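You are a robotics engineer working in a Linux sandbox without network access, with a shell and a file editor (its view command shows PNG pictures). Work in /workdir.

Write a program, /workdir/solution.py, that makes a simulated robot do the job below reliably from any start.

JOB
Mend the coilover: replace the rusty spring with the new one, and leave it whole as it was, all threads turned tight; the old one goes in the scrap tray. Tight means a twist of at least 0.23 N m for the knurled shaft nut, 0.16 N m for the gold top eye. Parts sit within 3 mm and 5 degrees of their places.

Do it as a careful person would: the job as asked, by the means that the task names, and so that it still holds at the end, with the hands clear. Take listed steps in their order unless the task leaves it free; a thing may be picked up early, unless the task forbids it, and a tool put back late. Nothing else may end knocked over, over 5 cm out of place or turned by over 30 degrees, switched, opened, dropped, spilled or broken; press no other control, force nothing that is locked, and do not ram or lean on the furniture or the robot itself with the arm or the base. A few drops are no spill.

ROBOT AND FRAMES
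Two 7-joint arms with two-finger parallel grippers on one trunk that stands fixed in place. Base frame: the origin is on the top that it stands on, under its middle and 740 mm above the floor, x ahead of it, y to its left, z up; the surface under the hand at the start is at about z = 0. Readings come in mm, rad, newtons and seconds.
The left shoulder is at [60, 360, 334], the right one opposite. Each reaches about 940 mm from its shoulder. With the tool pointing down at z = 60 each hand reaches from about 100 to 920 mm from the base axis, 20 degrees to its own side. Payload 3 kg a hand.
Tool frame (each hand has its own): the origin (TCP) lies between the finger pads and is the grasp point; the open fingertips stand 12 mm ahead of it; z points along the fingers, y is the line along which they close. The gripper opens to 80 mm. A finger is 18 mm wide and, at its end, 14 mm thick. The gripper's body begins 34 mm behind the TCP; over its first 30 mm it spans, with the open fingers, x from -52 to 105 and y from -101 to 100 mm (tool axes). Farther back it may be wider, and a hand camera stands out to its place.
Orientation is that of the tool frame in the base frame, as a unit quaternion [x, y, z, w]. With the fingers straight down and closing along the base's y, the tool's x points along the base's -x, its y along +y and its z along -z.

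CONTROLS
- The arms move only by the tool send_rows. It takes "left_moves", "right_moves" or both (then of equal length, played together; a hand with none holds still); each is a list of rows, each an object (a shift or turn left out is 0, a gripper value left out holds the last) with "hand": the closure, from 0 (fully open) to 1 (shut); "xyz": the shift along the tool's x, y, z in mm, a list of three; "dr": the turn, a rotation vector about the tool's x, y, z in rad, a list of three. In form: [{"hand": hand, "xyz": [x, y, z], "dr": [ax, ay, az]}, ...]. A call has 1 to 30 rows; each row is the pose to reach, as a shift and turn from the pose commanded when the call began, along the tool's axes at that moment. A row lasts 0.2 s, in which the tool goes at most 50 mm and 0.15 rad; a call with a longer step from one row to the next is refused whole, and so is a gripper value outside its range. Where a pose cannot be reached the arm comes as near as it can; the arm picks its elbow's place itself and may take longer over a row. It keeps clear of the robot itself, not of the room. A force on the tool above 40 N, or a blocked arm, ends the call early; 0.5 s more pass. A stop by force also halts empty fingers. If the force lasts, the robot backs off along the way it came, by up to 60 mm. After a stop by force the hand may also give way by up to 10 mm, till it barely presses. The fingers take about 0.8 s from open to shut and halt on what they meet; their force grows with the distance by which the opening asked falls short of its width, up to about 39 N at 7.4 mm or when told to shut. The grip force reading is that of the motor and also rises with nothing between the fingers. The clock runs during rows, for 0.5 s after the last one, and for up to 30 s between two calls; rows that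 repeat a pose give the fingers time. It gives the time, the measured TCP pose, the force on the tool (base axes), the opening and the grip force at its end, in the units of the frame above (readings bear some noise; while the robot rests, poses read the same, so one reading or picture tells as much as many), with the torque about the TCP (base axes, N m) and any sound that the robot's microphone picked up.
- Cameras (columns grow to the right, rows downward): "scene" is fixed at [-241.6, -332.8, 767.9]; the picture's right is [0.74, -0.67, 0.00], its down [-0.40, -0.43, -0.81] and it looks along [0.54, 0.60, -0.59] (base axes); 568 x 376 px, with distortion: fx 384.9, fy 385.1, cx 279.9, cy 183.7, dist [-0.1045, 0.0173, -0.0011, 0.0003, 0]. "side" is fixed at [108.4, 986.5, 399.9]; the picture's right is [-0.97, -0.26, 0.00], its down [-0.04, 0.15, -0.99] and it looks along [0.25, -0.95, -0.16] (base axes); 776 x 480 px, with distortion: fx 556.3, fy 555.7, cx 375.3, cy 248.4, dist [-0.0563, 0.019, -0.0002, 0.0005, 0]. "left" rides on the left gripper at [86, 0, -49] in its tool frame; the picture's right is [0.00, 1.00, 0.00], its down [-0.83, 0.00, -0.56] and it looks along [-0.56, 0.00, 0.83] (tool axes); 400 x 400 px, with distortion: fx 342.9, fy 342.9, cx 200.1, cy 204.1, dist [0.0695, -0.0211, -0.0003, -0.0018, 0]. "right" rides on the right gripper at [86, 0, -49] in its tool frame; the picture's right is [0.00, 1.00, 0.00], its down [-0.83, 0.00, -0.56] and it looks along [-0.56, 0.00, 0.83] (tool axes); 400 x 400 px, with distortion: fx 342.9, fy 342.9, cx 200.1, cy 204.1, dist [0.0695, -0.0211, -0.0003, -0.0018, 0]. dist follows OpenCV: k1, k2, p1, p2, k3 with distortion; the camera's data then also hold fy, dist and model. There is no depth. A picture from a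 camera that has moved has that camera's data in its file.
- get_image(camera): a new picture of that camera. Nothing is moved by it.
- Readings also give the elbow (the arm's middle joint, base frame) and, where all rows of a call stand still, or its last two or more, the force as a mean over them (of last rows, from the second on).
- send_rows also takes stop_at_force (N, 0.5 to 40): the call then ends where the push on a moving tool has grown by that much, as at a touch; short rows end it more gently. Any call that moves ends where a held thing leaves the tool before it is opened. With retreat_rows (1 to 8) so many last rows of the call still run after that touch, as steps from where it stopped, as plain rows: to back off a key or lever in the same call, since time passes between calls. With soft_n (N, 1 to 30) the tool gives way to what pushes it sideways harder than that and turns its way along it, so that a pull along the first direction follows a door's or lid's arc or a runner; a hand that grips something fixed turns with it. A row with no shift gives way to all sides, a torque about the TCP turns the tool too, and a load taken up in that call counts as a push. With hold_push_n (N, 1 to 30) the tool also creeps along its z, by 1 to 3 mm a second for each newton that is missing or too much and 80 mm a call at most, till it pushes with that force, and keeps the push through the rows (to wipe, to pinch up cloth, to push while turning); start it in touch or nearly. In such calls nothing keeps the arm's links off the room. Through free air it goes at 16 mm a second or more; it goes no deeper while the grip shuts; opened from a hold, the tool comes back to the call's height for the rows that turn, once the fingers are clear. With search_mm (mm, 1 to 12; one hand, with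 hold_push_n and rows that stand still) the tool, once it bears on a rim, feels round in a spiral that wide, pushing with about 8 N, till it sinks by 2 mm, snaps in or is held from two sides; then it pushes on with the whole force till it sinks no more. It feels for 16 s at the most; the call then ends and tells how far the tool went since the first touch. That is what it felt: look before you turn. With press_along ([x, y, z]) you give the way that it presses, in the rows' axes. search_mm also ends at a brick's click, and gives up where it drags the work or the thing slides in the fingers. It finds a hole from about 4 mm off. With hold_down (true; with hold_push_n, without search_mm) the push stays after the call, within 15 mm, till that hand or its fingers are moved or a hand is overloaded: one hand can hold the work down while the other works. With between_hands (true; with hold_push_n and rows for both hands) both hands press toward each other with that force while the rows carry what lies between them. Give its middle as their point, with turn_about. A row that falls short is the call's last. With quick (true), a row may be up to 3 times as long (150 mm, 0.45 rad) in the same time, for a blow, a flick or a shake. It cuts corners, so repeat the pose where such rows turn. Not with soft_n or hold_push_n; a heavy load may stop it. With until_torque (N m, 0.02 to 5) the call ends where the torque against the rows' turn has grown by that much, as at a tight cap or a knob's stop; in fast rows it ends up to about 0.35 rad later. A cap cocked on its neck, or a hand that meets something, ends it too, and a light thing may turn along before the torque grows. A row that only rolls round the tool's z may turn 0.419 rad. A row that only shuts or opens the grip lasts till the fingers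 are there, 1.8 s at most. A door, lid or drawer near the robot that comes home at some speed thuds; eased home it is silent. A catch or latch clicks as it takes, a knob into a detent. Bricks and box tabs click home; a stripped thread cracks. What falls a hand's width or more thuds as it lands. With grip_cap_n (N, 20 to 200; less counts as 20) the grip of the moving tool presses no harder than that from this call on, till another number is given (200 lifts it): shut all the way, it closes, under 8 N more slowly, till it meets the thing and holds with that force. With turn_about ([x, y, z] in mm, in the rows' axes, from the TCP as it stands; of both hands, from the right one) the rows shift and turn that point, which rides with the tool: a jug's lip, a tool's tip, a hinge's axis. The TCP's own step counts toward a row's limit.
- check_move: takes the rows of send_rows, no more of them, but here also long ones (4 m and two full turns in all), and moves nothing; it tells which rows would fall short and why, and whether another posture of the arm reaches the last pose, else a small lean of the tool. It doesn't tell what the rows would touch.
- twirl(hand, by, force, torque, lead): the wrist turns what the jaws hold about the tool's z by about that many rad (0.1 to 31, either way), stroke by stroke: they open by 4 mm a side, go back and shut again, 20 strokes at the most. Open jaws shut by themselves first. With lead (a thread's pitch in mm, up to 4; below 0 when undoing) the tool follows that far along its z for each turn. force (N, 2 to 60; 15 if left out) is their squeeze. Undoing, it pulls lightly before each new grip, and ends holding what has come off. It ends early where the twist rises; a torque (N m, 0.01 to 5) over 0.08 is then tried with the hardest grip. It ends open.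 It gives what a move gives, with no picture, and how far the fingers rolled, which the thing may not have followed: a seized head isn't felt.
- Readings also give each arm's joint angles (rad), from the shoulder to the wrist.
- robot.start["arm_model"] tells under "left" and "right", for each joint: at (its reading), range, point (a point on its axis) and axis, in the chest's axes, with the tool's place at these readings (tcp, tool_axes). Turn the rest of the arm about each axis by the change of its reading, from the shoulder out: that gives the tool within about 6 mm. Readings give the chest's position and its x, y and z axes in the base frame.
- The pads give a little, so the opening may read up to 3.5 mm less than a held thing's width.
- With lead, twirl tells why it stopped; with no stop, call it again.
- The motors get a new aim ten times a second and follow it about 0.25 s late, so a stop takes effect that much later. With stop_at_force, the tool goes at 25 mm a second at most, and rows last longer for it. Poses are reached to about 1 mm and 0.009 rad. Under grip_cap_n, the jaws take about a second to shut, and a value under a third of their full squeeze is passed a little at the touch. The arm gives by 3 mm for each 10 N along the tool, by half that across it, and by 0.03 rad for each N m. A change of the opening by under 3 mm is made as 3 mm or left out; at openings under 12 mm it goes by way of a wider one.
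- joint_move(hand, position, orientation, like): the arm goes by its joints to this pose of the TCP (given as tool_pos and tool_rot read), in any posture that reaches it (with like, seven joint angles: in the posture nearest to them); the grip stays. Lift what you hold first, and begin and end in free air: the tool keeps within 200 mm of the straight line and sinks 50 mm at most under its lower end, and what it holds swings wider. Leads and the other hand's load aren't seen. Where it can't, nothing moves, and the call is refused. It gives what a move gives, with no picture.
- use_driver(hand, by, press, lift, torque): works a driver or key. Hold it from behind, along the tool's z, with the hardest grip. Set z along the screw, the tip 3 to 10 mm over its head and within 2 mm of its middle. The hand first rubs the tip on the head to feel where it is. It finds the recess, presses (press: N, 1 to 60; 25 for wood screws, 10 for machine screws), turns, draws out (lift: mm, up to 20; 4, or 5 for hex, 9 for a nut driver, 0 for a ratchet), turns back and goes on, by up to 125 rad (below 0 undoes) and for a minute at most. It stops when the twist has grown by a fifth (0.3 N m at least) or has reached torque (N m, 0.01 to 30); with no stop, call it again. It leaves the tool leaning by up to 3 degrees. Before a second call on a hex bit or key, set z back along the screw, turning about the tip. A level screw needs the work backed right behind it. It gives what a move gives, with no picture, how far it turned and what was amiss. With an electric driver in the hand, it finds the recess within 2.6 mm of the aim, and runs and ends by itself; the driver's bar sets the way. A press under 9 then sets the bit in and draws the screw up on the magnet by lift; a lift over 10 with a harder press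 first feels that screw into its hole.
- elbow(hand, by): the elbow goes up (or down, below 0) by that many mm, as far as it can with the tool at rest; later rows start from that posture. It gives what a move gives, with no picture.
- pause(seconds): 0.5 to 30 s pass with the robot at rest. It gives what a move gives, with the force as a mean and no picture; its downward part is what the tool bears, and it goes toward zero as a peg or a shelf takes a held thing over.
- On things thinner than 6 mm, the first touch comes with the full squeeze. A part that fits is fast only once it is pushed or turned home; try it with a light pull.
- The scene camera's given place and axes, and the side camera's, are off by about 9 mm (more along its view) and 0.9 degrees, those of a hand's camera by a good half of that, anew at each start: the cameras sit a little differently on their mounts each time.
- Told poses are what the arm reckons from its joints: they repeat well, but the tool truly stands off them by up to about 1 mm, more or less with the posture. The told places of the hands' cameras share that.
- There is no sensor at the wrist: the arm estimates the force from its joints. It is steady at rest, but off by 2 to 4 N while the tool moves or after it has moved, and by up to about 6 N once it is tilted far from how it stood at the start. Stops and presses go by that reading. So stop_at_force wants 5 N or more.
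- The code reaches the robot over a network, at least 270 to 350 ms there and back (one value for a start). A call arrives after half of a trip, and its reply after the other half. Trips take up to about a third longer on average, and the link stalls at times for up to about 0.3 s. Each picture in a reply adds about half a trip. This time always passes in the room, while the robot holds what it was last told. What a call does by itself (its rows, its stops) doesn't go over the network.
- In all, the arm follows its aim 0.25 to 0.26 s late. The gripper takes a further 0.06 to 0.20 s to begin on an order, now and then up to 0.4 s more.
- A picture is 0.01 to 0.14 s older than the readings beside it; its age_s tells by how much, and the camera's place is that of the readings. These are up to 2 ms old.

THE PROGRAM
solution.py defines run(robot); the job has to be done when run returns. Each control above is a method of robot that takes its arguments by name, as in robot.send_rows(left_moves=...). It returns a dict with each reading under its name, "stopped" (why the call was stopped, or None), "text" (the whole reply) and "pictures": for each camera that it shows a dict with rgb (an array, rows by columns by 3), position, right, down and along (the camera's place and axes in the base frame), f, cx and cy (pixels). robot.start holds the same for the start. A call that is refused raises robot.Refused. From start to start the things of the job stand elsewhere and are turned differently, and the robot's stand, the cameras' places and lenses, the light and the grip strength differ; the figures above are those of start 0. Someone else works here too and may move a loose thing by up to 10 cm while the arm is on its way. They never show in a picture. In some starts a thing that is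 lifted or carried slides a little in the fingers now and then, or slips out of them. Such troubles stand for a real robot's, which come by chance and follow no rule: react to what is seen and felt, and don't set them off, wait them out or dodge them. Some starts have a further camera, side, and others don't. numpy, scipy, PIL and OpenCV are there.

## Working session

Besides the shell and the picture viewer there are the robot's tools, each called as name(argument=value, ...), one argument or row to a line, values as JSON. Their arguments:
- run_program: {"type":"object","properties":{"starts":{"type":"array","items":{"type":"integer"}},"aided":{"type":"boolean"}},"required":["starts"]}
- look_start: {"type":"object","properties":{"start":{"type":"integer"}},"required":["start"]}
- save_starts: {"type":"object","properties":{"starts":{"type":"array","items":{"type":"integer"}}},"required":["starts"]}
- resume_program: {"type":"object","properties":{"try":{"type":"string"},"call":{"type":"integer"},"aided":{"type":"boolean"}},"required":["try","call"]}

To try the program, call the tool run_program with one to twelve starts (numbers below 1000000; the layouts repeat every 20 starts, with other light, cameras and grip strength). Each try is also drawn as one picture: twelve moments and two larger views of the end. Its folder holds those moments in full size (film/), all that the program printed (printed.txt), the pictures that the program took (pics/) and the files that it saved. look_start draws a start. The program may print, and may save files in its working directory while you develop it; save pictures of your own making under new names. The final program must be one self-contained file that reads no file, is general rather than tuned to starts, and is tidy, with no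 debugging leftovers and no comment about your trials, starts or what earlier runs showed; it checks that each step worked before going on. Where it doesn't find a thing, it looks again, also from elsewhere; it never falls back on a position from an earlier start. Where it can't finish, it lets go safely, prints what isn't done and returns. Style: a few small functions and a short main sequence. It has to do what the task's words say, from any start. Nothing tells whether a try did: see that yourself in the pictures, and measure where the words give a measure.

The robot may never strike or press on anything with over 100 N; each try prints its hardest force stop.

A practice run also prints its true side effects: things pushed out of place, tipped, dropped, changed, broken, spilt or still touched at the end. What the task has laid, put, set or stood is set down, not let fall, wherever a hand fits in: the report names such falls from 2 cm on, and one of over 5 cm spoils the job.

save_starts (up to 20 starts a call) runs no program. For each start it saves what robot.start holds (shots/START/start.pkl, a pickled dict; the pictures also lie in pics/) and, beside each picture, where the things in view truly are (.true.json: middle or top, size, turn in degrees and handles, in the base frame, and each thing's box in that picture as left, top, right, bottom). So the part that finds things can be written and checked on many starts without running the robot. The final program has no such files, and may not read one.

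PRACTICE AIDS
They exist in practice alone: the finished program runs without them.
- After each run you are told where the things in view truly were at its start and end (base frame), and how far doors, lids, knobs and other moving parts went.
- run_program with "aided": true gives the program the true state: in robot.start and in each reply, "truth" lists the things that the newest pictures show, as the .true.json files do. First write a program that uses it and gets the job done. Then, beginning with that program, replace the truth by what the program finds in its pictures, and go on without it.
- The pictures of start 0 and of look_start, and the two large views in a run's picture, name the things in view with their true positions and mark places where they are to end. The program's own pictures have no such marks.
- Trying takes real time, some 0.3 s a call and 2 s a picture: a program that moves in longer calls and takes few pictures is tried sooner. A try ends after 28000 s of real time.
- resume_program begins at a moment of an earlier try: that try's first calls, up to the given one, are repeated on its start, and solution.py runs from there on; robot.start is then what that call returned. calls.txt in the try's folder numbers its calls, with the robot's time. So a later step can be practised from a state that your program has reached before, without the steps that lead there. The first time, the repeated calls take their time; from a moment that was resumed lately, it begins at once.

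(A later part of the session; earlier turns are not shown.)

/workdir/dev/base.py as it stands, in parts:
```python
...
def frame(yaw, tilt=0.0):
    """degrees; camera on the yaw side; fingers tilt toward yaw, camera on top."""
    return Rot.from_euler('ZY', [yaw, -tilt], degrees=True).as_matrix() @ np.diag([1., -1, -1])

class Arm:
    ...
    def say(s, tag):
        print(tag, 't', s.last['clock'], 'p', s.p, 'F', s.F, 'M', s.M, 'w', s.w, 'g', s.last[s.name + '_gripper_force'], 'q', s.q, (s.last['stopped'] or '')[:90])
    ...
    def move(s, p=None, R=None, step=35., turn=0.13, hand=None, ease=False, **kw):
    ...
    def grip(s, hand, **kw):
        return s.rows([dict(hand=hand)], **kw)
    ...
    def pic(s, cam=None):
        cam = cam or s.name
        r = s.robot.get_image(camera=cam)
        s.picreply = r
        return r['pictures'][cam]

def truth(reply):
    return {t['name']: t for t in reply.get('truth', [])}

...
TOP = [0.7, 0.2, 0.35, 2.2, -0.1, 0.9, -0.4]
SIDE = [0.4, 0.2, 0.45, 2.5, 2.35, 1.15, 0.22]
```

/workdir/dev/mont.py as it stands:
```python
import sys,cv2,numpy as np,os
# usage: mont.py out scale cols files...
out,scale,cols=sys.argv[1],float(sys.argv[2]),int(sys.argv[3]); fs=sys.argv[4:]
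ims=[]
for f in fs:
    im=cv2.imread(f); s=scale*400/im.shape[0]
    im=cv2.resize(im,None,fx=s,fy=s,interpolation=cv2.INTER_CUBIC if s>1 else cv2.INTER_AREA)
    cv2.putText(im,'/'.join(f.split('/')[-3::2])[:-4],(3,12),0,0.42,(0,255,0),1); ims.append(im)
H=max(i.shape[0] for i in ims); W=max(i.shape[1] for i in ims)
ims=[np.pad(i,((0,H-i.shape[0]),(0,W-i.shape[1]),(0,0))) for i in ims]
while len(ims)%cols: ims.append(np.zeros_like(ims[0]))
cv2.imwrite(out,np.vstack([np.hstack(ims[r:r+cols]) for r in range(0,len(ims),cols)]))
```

```bash
cd /workdir; d=runs/007_start0; head -16 $d/printed.txt | cut -c1-170; tail -4 $d/calls.txt; python3 dev/mont.py m.png 1.3 3 $(ls $d/pics/*right.png | tail -5)
```

```text
top t 314.0 p [317.7 119.7 329.9] F [-1.4 -0.2 -1.1] M [ 0.   -0.1  -0.09] w 29.0 g 38.4 q [ 0.56 -0.01  0.52  2.09  0.01  1.06 -0.5 ] 
parked t 322.1 p [469.6 -60.3  13.7] F [ 0.5 -0.9  0.1] M [-0.03 -0.07 -0.23] w 29.0 g 38.5 q [ 0.43  0.54  0.16  2.32 -0.27  0.3  -0.74] stopped in row 6 (right hand): t
   settle [-0.5 -0.6 -0.4] 0.004
   settle [ 0.   0.  -0.5] 0.0071
   settle [0.2 0.1 0.9] 0.004
   settle [ 0.3  0.5 -0.3] 0.0117
perch t 336.8 p [318.3 170.7 194.1] F [-1.1 -1.6  0.3] M [ 0.03 -0.27 -0.13] w 50.8 g 39.3 q [ 0.62  0.34  0.52  2.05 -0.23  0.81 -0.29] 
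   wiggle [318.1 169.8 194.4] [-1.3  5.7 -0.4]
   wiggle [318.5 170.9 194.4] [-2.9 -5.3  0.7]
   wiggle [317.6 170.5 194.3] [ 3.1  1.1 -0.4]
   wiggle [318.7 170.6 194.1] [-4.6 -1.1 -0.2]
   wiggle [318.7 170.6 194.1] [-0.6 -0.2 -0.6]
lifted t 345.8 p [318. 170. 240.] F [ 0.2 -0.3 -2.7] M [-0.17 -0.05 -0.08] w 50.8 g 38.4 q [ 0.59  0.26  0.55  2.02 -0.17  0.9  -0.34] 
parked t 354.9 p [ 469.5 -150.    14.3] F [-1.2 -1.3  0.8] M [-0.05 -0.31 -0.1 ] w 50.8 g 38.6 q [ 0.33  0.46  0.1   2.48 -0.23  0.21 -0.93] stopped in row 6 (right hand)
   settle [-0.2  0.1 -0.1] 0.0049
washer t 366.7 p [318.2 169.9 186.3] F [-0.6  0.5  1.2] M [-0.14 -0.24 -0.13] w 40.9 g 39.0 q [ 0.58  0.36  0.55  2.06 -0.26  0.79 -0.28] 
150 434.3 s joint_move
151 435.9 s send_rows
152 436.1 s get_image
153 436.6 s get_image
```

View /workdir/m.png

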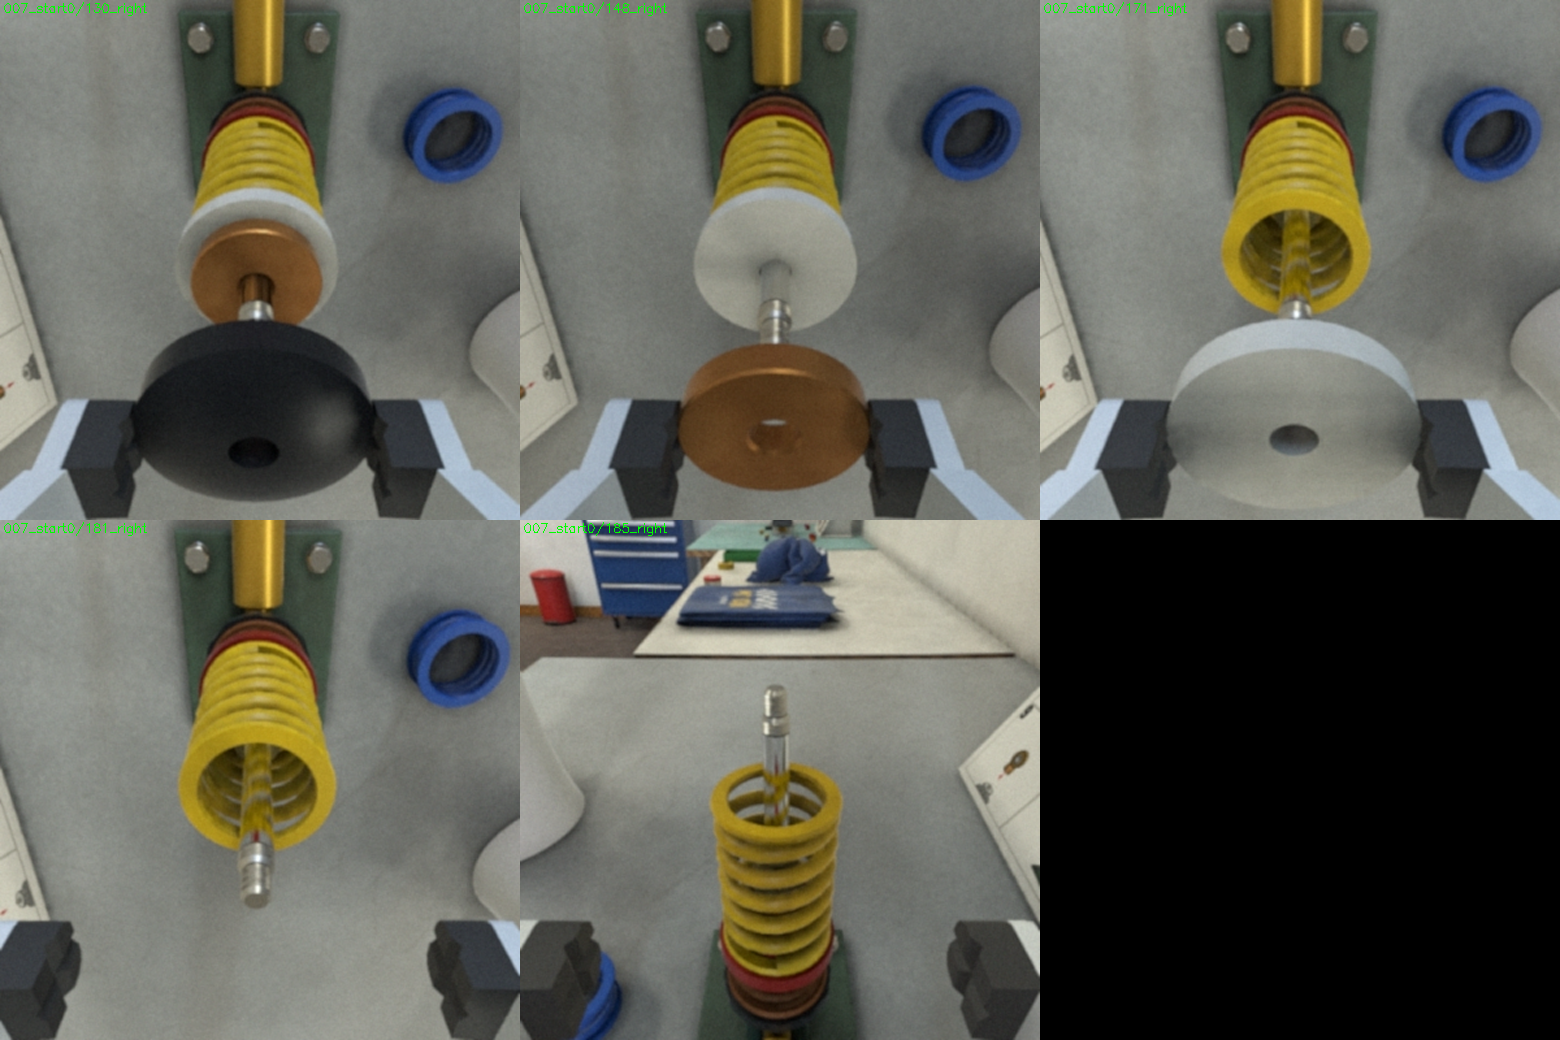

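```bash
cd /workdir; cat > dev/e7.py <<'EOF'
def wig(A, c, R, d=5):
    p = A.p
    for v in ([d, 0, 0], [-d, 0, 0], [0, d, 0], [0, -d, 0], [0, 0, 0]):
        A.move(p + v, R); print('   wiggle', v, A.p - p, A.F)
def run(robot):
    c = np.array([318., 170, 0])
    L = Arm(robot, 'left'); A = Arm(robot, 'right')
    R = frame(90, 90)
    L.move([430, 330, 300], frame(270)); L.pic()
    A.move(c + [0, -60, 140], R); A.move(c + [0, -3, 140], R, step=15); A.say('at main'); A.grip(1); A.say('grip')
    A.move(c + [0, -3, 165], R, step=10); wig(A, c, R, 7)
    A.move(c + [0, -3, 285], R, step=20); A.pic(); A.say('up')
    A.move(c + [-130, -120, 285], R); A.move(c + [-130, -120, 70], R); A.move(c + [-130, -120, 50], R, step=3, stop_at_force=6); A.say('down')
    A.grip(0); A.move(A.p + [0, 0, 150], R); A.move(c + [0, -90, 200], R); A.pic()
    R = frame(90, 80)
    A.move(c + [0, -60, 110], R); A.pic(); A.move(c + [0, -3, 110], R); A.move(c + [0, -3, 86], R, step=4, stop_at_force=8); A.say('at coupler'); A.grip(1); A.say('grip'); A.pic()
    A.move(c + [0, -3, 100], R, step=10); wig(A, c, R, 5)
    A.move(c + [0, -3, 235], R, step=20); A.pic(); A.say('up')
    A.move(c + [-130, -120, 235], R); A.move(c + [-130, -120, 105], R); A.move(c + [-130, -120, 85], R, step=3, stop_at_force=6); A.say('down')
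    A.grip(0); A.move(A.p + [0, 0, 110], R); A.move(c + [0, -90, 200], R); A.pic()
    for tilt in (80, 75, 70):
        R = frame(90, tilt)
        A.move(c + [0, -50, 110], R); A.move(c + [0, 0, 110], R, step=4, stop_at_force=8); A.say('in %d' % tilt)
        A.move(np.r_[A.p[:2], 40], R, step=4, stop_at_force=8); A.say('low %d' % tilt); A.pic(); A.pic('side')
        A.move(c + [0, -5, 110], R)
    A.move(c + [0, -60, 260], R)
    A.move(c + [-150, 130, 260], R)
    for tilt in (90, 80, 75, 70, 60):
        R = frame(90, tilt)
        A.move([180, 0, 260], R); break
EOF
cat dev/base.py dev/e7.py > solution.py
```

```text
(no output)
```

resume_program(
  try="runs/007_start0",
  call=151,
  aided=true,
)

```text
start 0: the program ran to its end; ended at 527 s after 62 calls; force stops 0; side effects: none; picture: runs/008_start0/film.png
truly, at the start (base frame, mm): new spring middle [198.0, 177.0, 13.0], turned 117.0 degrees; red spring coupler middle [318.0, 170.0, 80.0], turned -90.0 degrees; yellow main spring middle [318.0, 170.0, 124.0], turned -90.0 degrees; white spring seat middle [318.0, 170.0, 166.0], turned -90.0 degrees; bronze thrust washer middle [318.0, 170.0, 176.0], turned -90.0 degrees; black top perch middle [318.0, 170.0, 186.0], turned -90.0 degrees; knurled shaft nut middle [318.0, 170.0, 197.0], turned -90.0 degrees; gold top eye middle [318.0, 170.0, 223.0], turned -90.0 degrees; rusty spring middle [318.0, 170.0, 63.0], turned -90.0 degrees; scrap top [322.0, -40.0, 4.0], turned -92.0 degrees
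truly, at the end (base frame, mm): new spring middle [198.0, 177.0, 13.0], turned 117.0 degrees; red spring coupler middle [188.0, 54.0, 84.0], turned -90.0 degrees; yellow main spring middle [188.0, 54.0, 40.0], turned -90.0 degrees; white spring seat middle [541.0, -150.0, 6.0], turned -90.0 degrees; bronze thrust washer middle [471.0, -230.0, 4.0], turned -90.0 degrees; gold top eye middle [400.0, 60.0, 20.0], turned -90.0 degrees; rusty spring middle [319.0, 170.0, 63.0], turned -90.0 degrees; scrap top [322.0, -40.0, 4.0], turned -92.0 degrees; leaflet middle [598.0, 228.0, 133.0], turned -93.0 degrees; scrap tray middle [322.0, -40.0, 14.0], turned -92.0 degrees
-3.8 -0.8  0.4] [ 2.6 -1.4 -4.9]
   wiggle [0, 7, 0] [-0.8  6.7 -0.8] [-1.  -3.6 -3.7]
   wiggle [0, -7, 0] [-0.6 -5.6  1. ] [-0.2  2.6 -4.4]
   wiggle [0, 0, 0] [ 1.  -0.2 -0.5] [ 0.1 -1.1 -3.2]
up t 452.8 p [317.3 166.6 284.8] F [ 1.6 -0.5 -5.4] M [ 0.35  0.17 -0.11] w 52.1 g 38.4 q [0.48 0.1  0.47 2.46 2.42 1.07 0.34] 
down t 459.4 p [188.2  51.2  56.9] F [ 0.4  0.2 -2.3] M [ 0.1   0.02 -0.12] w 52.1 g 38.8 q [ 0.55  0.7   0.3   2.7   2.37  1.61 -0.3 ] stopped in row 7 (right hand): the force on the tool changed by as much as was asked; the 
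at coupler t 469.7 p [318.7 166.6  86.5] F [ 1.1 -0.5  0.6] M [-0.35  0.02 -0.21] w 80.1 g 0.0 q [0.55 0.61 0.38 2.29 2.39 1.05 0.03] 
grip t 471.6 p [318.5 166.5  86.3] F [ 0.9 -0.2  0.1] M [-0.34 -0.03 -0.16] w 54.9 g 39.3 q [0.55 0.61 0.38 2.29 2.38 1.05 0.03] 
   wiggle [5, 0, 0] [ 1.2 -0.2 -0.6] [-8.3 -2.5  0.6]
   wiggle [-5, 0, 0] [0.3 0.3 0.4] [ 0.7 -1.  -1.7]
   wiggle [0, 5, 0] [ 0.4  0.4 -0.2] [  0.3 -12.   -0.6]
   wiggle [0, -5, 0] [-0.1 -0.1  0.6] [ 2.9 -1.7 -1.8]
   wiggle [0, 0, 0] [-0.2 -0.2  0.7] [ 3.6  0.8 -2. ]
up t 480.4 p [317.3 166.5 234.4] F [ 0.8 -0.5 -1.5] M [-0.08 -0.06 -0.15] w 54.9 g 38.9 q [0.5  0.18 0.48 2.41 2.39 0.9  0.31] 
down t 486.4 p [188.2  50.5  90.4] F [1.  0.3 1.3] M [-0.15 -0.1  -0.09] w 54.9 g 39.0 q [ 0.5   0.41  0.45  2.8   2.52  1.32 -0.16] stopped in row 7 (right hand): the force on the tool changed by as much as was asked; the 
in 80 t 496.3 p [317.3 169.8 109.5] F [ 0.3 -1.3 -0.1] M [-0.06  0.04 -0.3 ] w 79.8 g 0.1 q [0.49 0.56 0.45 2.31 2.4  1.01 0.04] 
low 80 t 498.9 p [317.  170.   81.9] F [ 0.5 -0.4 -0.2] M [-0.07 -0.07 -0.26] w 79.8 g 0.1 q [ 0.5   0.64  0.42  2.28  2.39  1.03 -0.01] stopped in row 9 (right hand): the force on the tool changed by as much as was asked; the 
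in 75 t 505.3 p [318.  169.9 110. ] F [ 0.2 -1.4 -1.1] M [ 0.07 -0.16 -0.21] w 79.8 g 0.0 q [0.51 0.53 0.46 2.3  2.41 0.89 0.07] 
low 75 t 508.1 p [318.2 169.9  77. ] F [ 0.1 -0.3  0. ] M [-0.04 -0.14 -0.22] w 79.8 g 0.1 q [0.52 0.62 0.43 2.26 2.4  0.92 0.01] stopped in row 10 (right hand): the force on the tool changed by as much as was asked; the
in 70 t 514.5 p [317.9 170.4 109.3] F [ 0.8 -0.9 -0.3] M [-0.1   0.   -0.25] w 79.8 g 0.1 q [0.52 0.51 0.47 2.27 2.4  0.77 0.11] 
low 70 t 517.6 p [317.9 170.9  71.9] F [ 0.  -1.2  2.6] M [-0.34  0.03 -0.33] w 79.8 g 0.0 q [0.54 0.61 0.44 2.23 2.41 0.8  0.04] stopped in row 12 (right hand): the force on the tool changed by as much as was asked; the
```

```bash
cd /workdir; d=runs/008_start0; head -5 $d/printed.txt | cut -c1-170; ls $d/pics/*.png | tail -16 | tr '\n' ' '; python3 dev/mont.py m.png 1.0 4 $(ls $d/pics/*left.png | tail -1) $(ls $d/pics/*right.png | tail -9 | head -7); python3 -c "
import cv2,glob,numpy as np
fs=sorted(glob.glob('$d/pics/*side.png'))[-3:]
m=cv2.imread('m.png'); s=np.hstack([cv2.resize(cv2.imread(f)[250:450,290:500],(533,508),interpolation=cv2.INTER_CUBIC) for f in fs]); cv2.imwrite('m.png',np.vstack([m[:,:1599],s]))"
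```

```text
at main t 442.4 p [318.8 166.6 140.5] F [ 0.1 -1.6 -1.2] M [ 0.08 -0.18 -0.28] w 80.1 g 0.0 q [0.52 0.53 0.38 2.37 2.39 1.24 0.05] 
grip t 444.3 p [318.6 166.9 140.2] F [ 0.2 -1.4 -1. ] M [ 0.08 -0.17 -0.23] w 52.1 g 38.9 q [0.52 0.53 0.38 2.37 2.39 1.24 0.05] 
   wiggle [7, 0, 0] [ 5.1  0.5 -0.4] [-4.8 -1.2 -3.2]
   wiggle [-7, 0, 0] [-3.8 -0.8  0.4] [ 2.6 -1.4 -4.9]
   wiggle [0, 7, 0] [-0.8  6.7 -0.8] [-1.  -3.6 -3.7]
runs/008_start0/pics/187_left.png runs/008_start0/pics/199_right.png runs/008_start0/pics/206_right.png runs/008_start0/pics/208_right.png runs/008_start0/pics/212_right.png runs/008_start0/pics/221_right.png runs/008_start0/pics/228_right.png runs/008_start0/pics/232_right.png runs/008_start0/pics/233_side.png runs/008_start0/pics/239_right.png runs/008_start0/pics/240_side.png runs/008_start0/pics/245_right.png runs/008_start0/pics/246_side.png 
```

View /workdir/m.png

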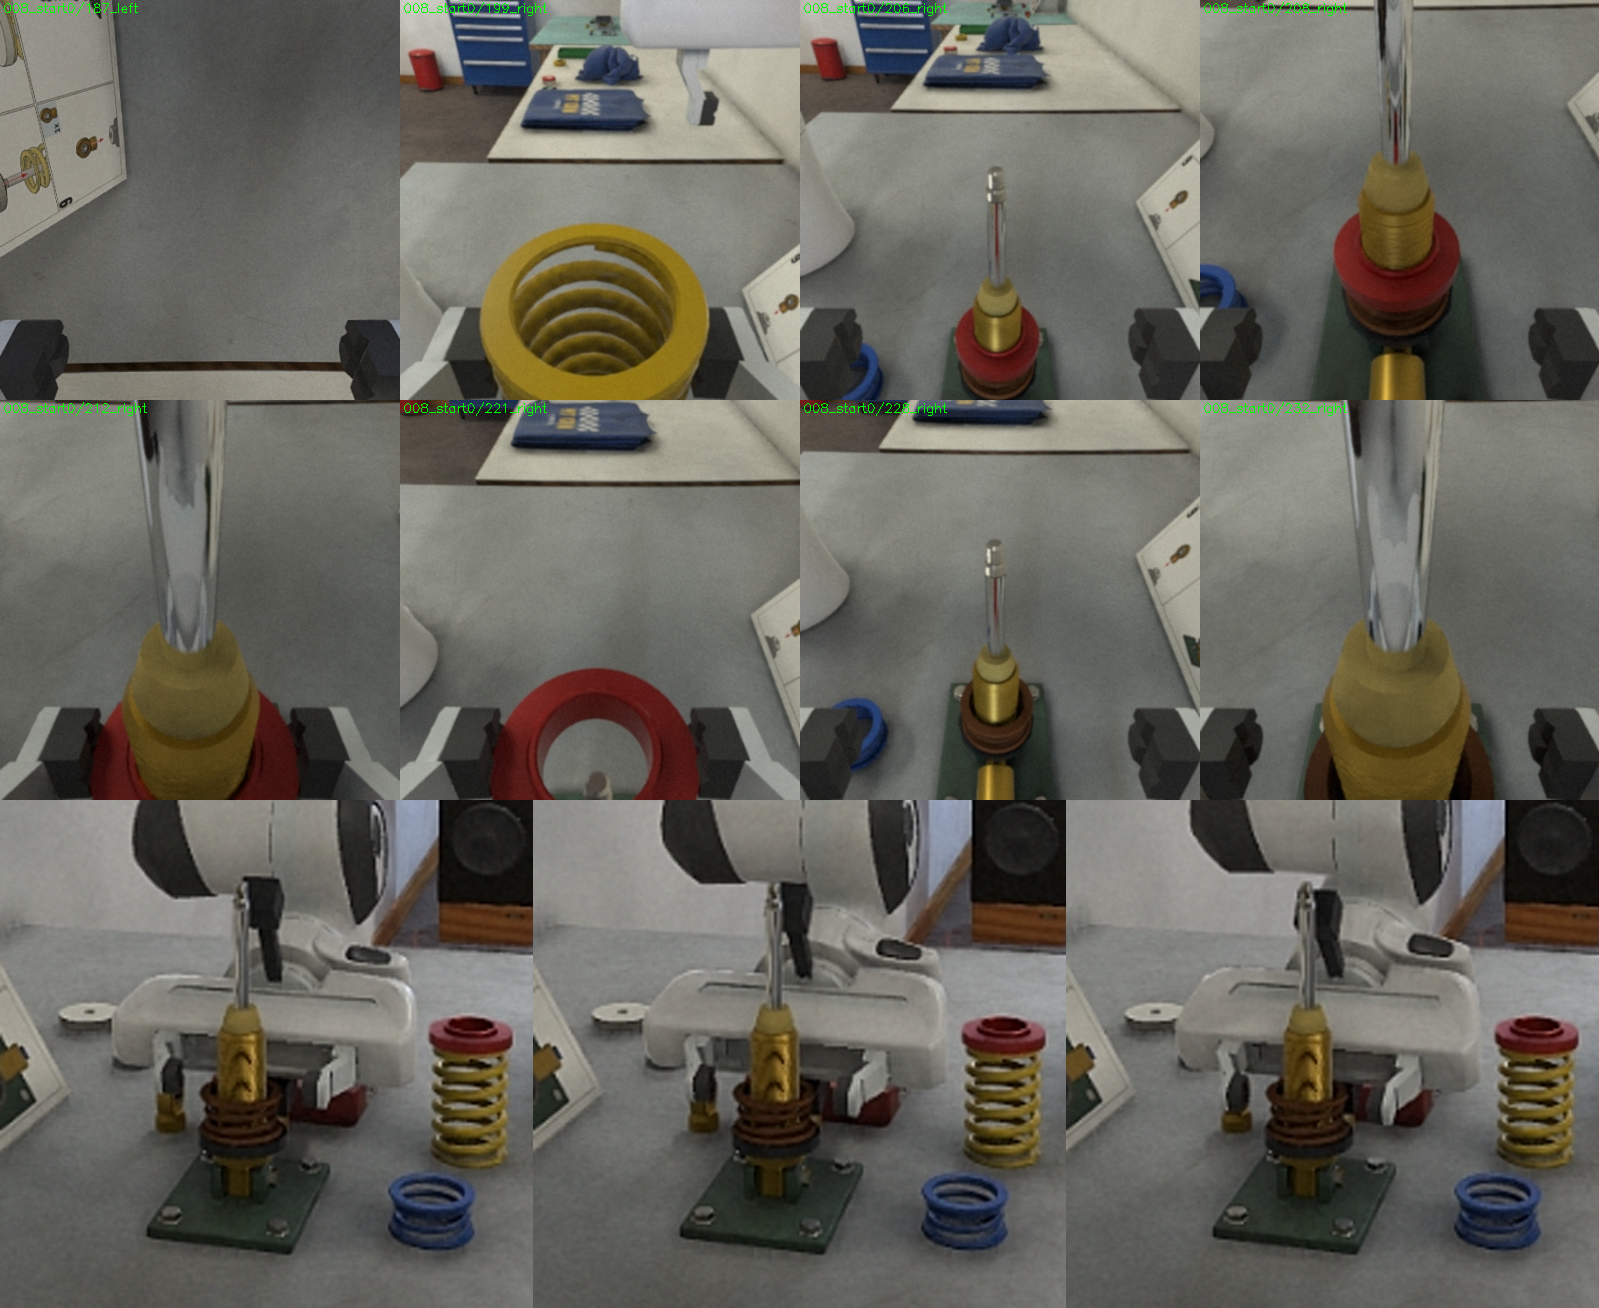

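```bash
cd /workdir
cat > dev/e8.py <<'EOF'
def run(robot):
    A = Arm(robot, 'right')
    def sp(): return truth(A.last).get('new spring')
    def log(tag):
        s = sp()
        print(tag, A.last['clock'], 'p', A.p, 'w', A.w, s and (np.array(s['centre']) - A.p, s['tilt']), (A.last['stopped'] or '')[:70], [l for l in A.last['text'].split('\n') if 'sound' in l])
    T0 = truth(robot.start); R = frame(270)
    home = np.array(T0['new spring']['centre']); log('start')
    A.move([300, -100, 400], R); A.move(np.r_[home[:2], 330], R); A.pic(); log('over')
    for k in range(4):
        s = sp()
        if not s: A.pic('scene'); A.last['truth'] = A.picreply['truth']; s = sp()
        if not s: return
        c = np.array(s['centre']); print('  at', c)
        A.move(np.r_[c[:2], 120], R, hand=0.1); log(' near'); c = np.array(sp()['centre'])
        A.move(np.r_[c[:2], 20], R, step=20); A.grip(1); log(' grip')
        A.move(np.r_[c[:2], 320], R); log(' up')
        A.move(np.r_[c[:2] + [-20, -150], 320], R); log(' out')
        A.move(np.r_[c[:2], 320], R); log(' back')
        if A.w > 30:
            A.move(np.r_[c[:2], 21], R); log(' down')
        A.grip(0); A.move(np.r_[c[:2], 150], R)
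    A.pic('scene'); print({n: t.get('centre', t.get('top')) for n, t in truth(A.picreply).items() if n.startswith('scrap')}, T0['scrap']['top'])
EOF
cat dev/base.py dev/e8.py > solution.py
```

```text
(no output)
```

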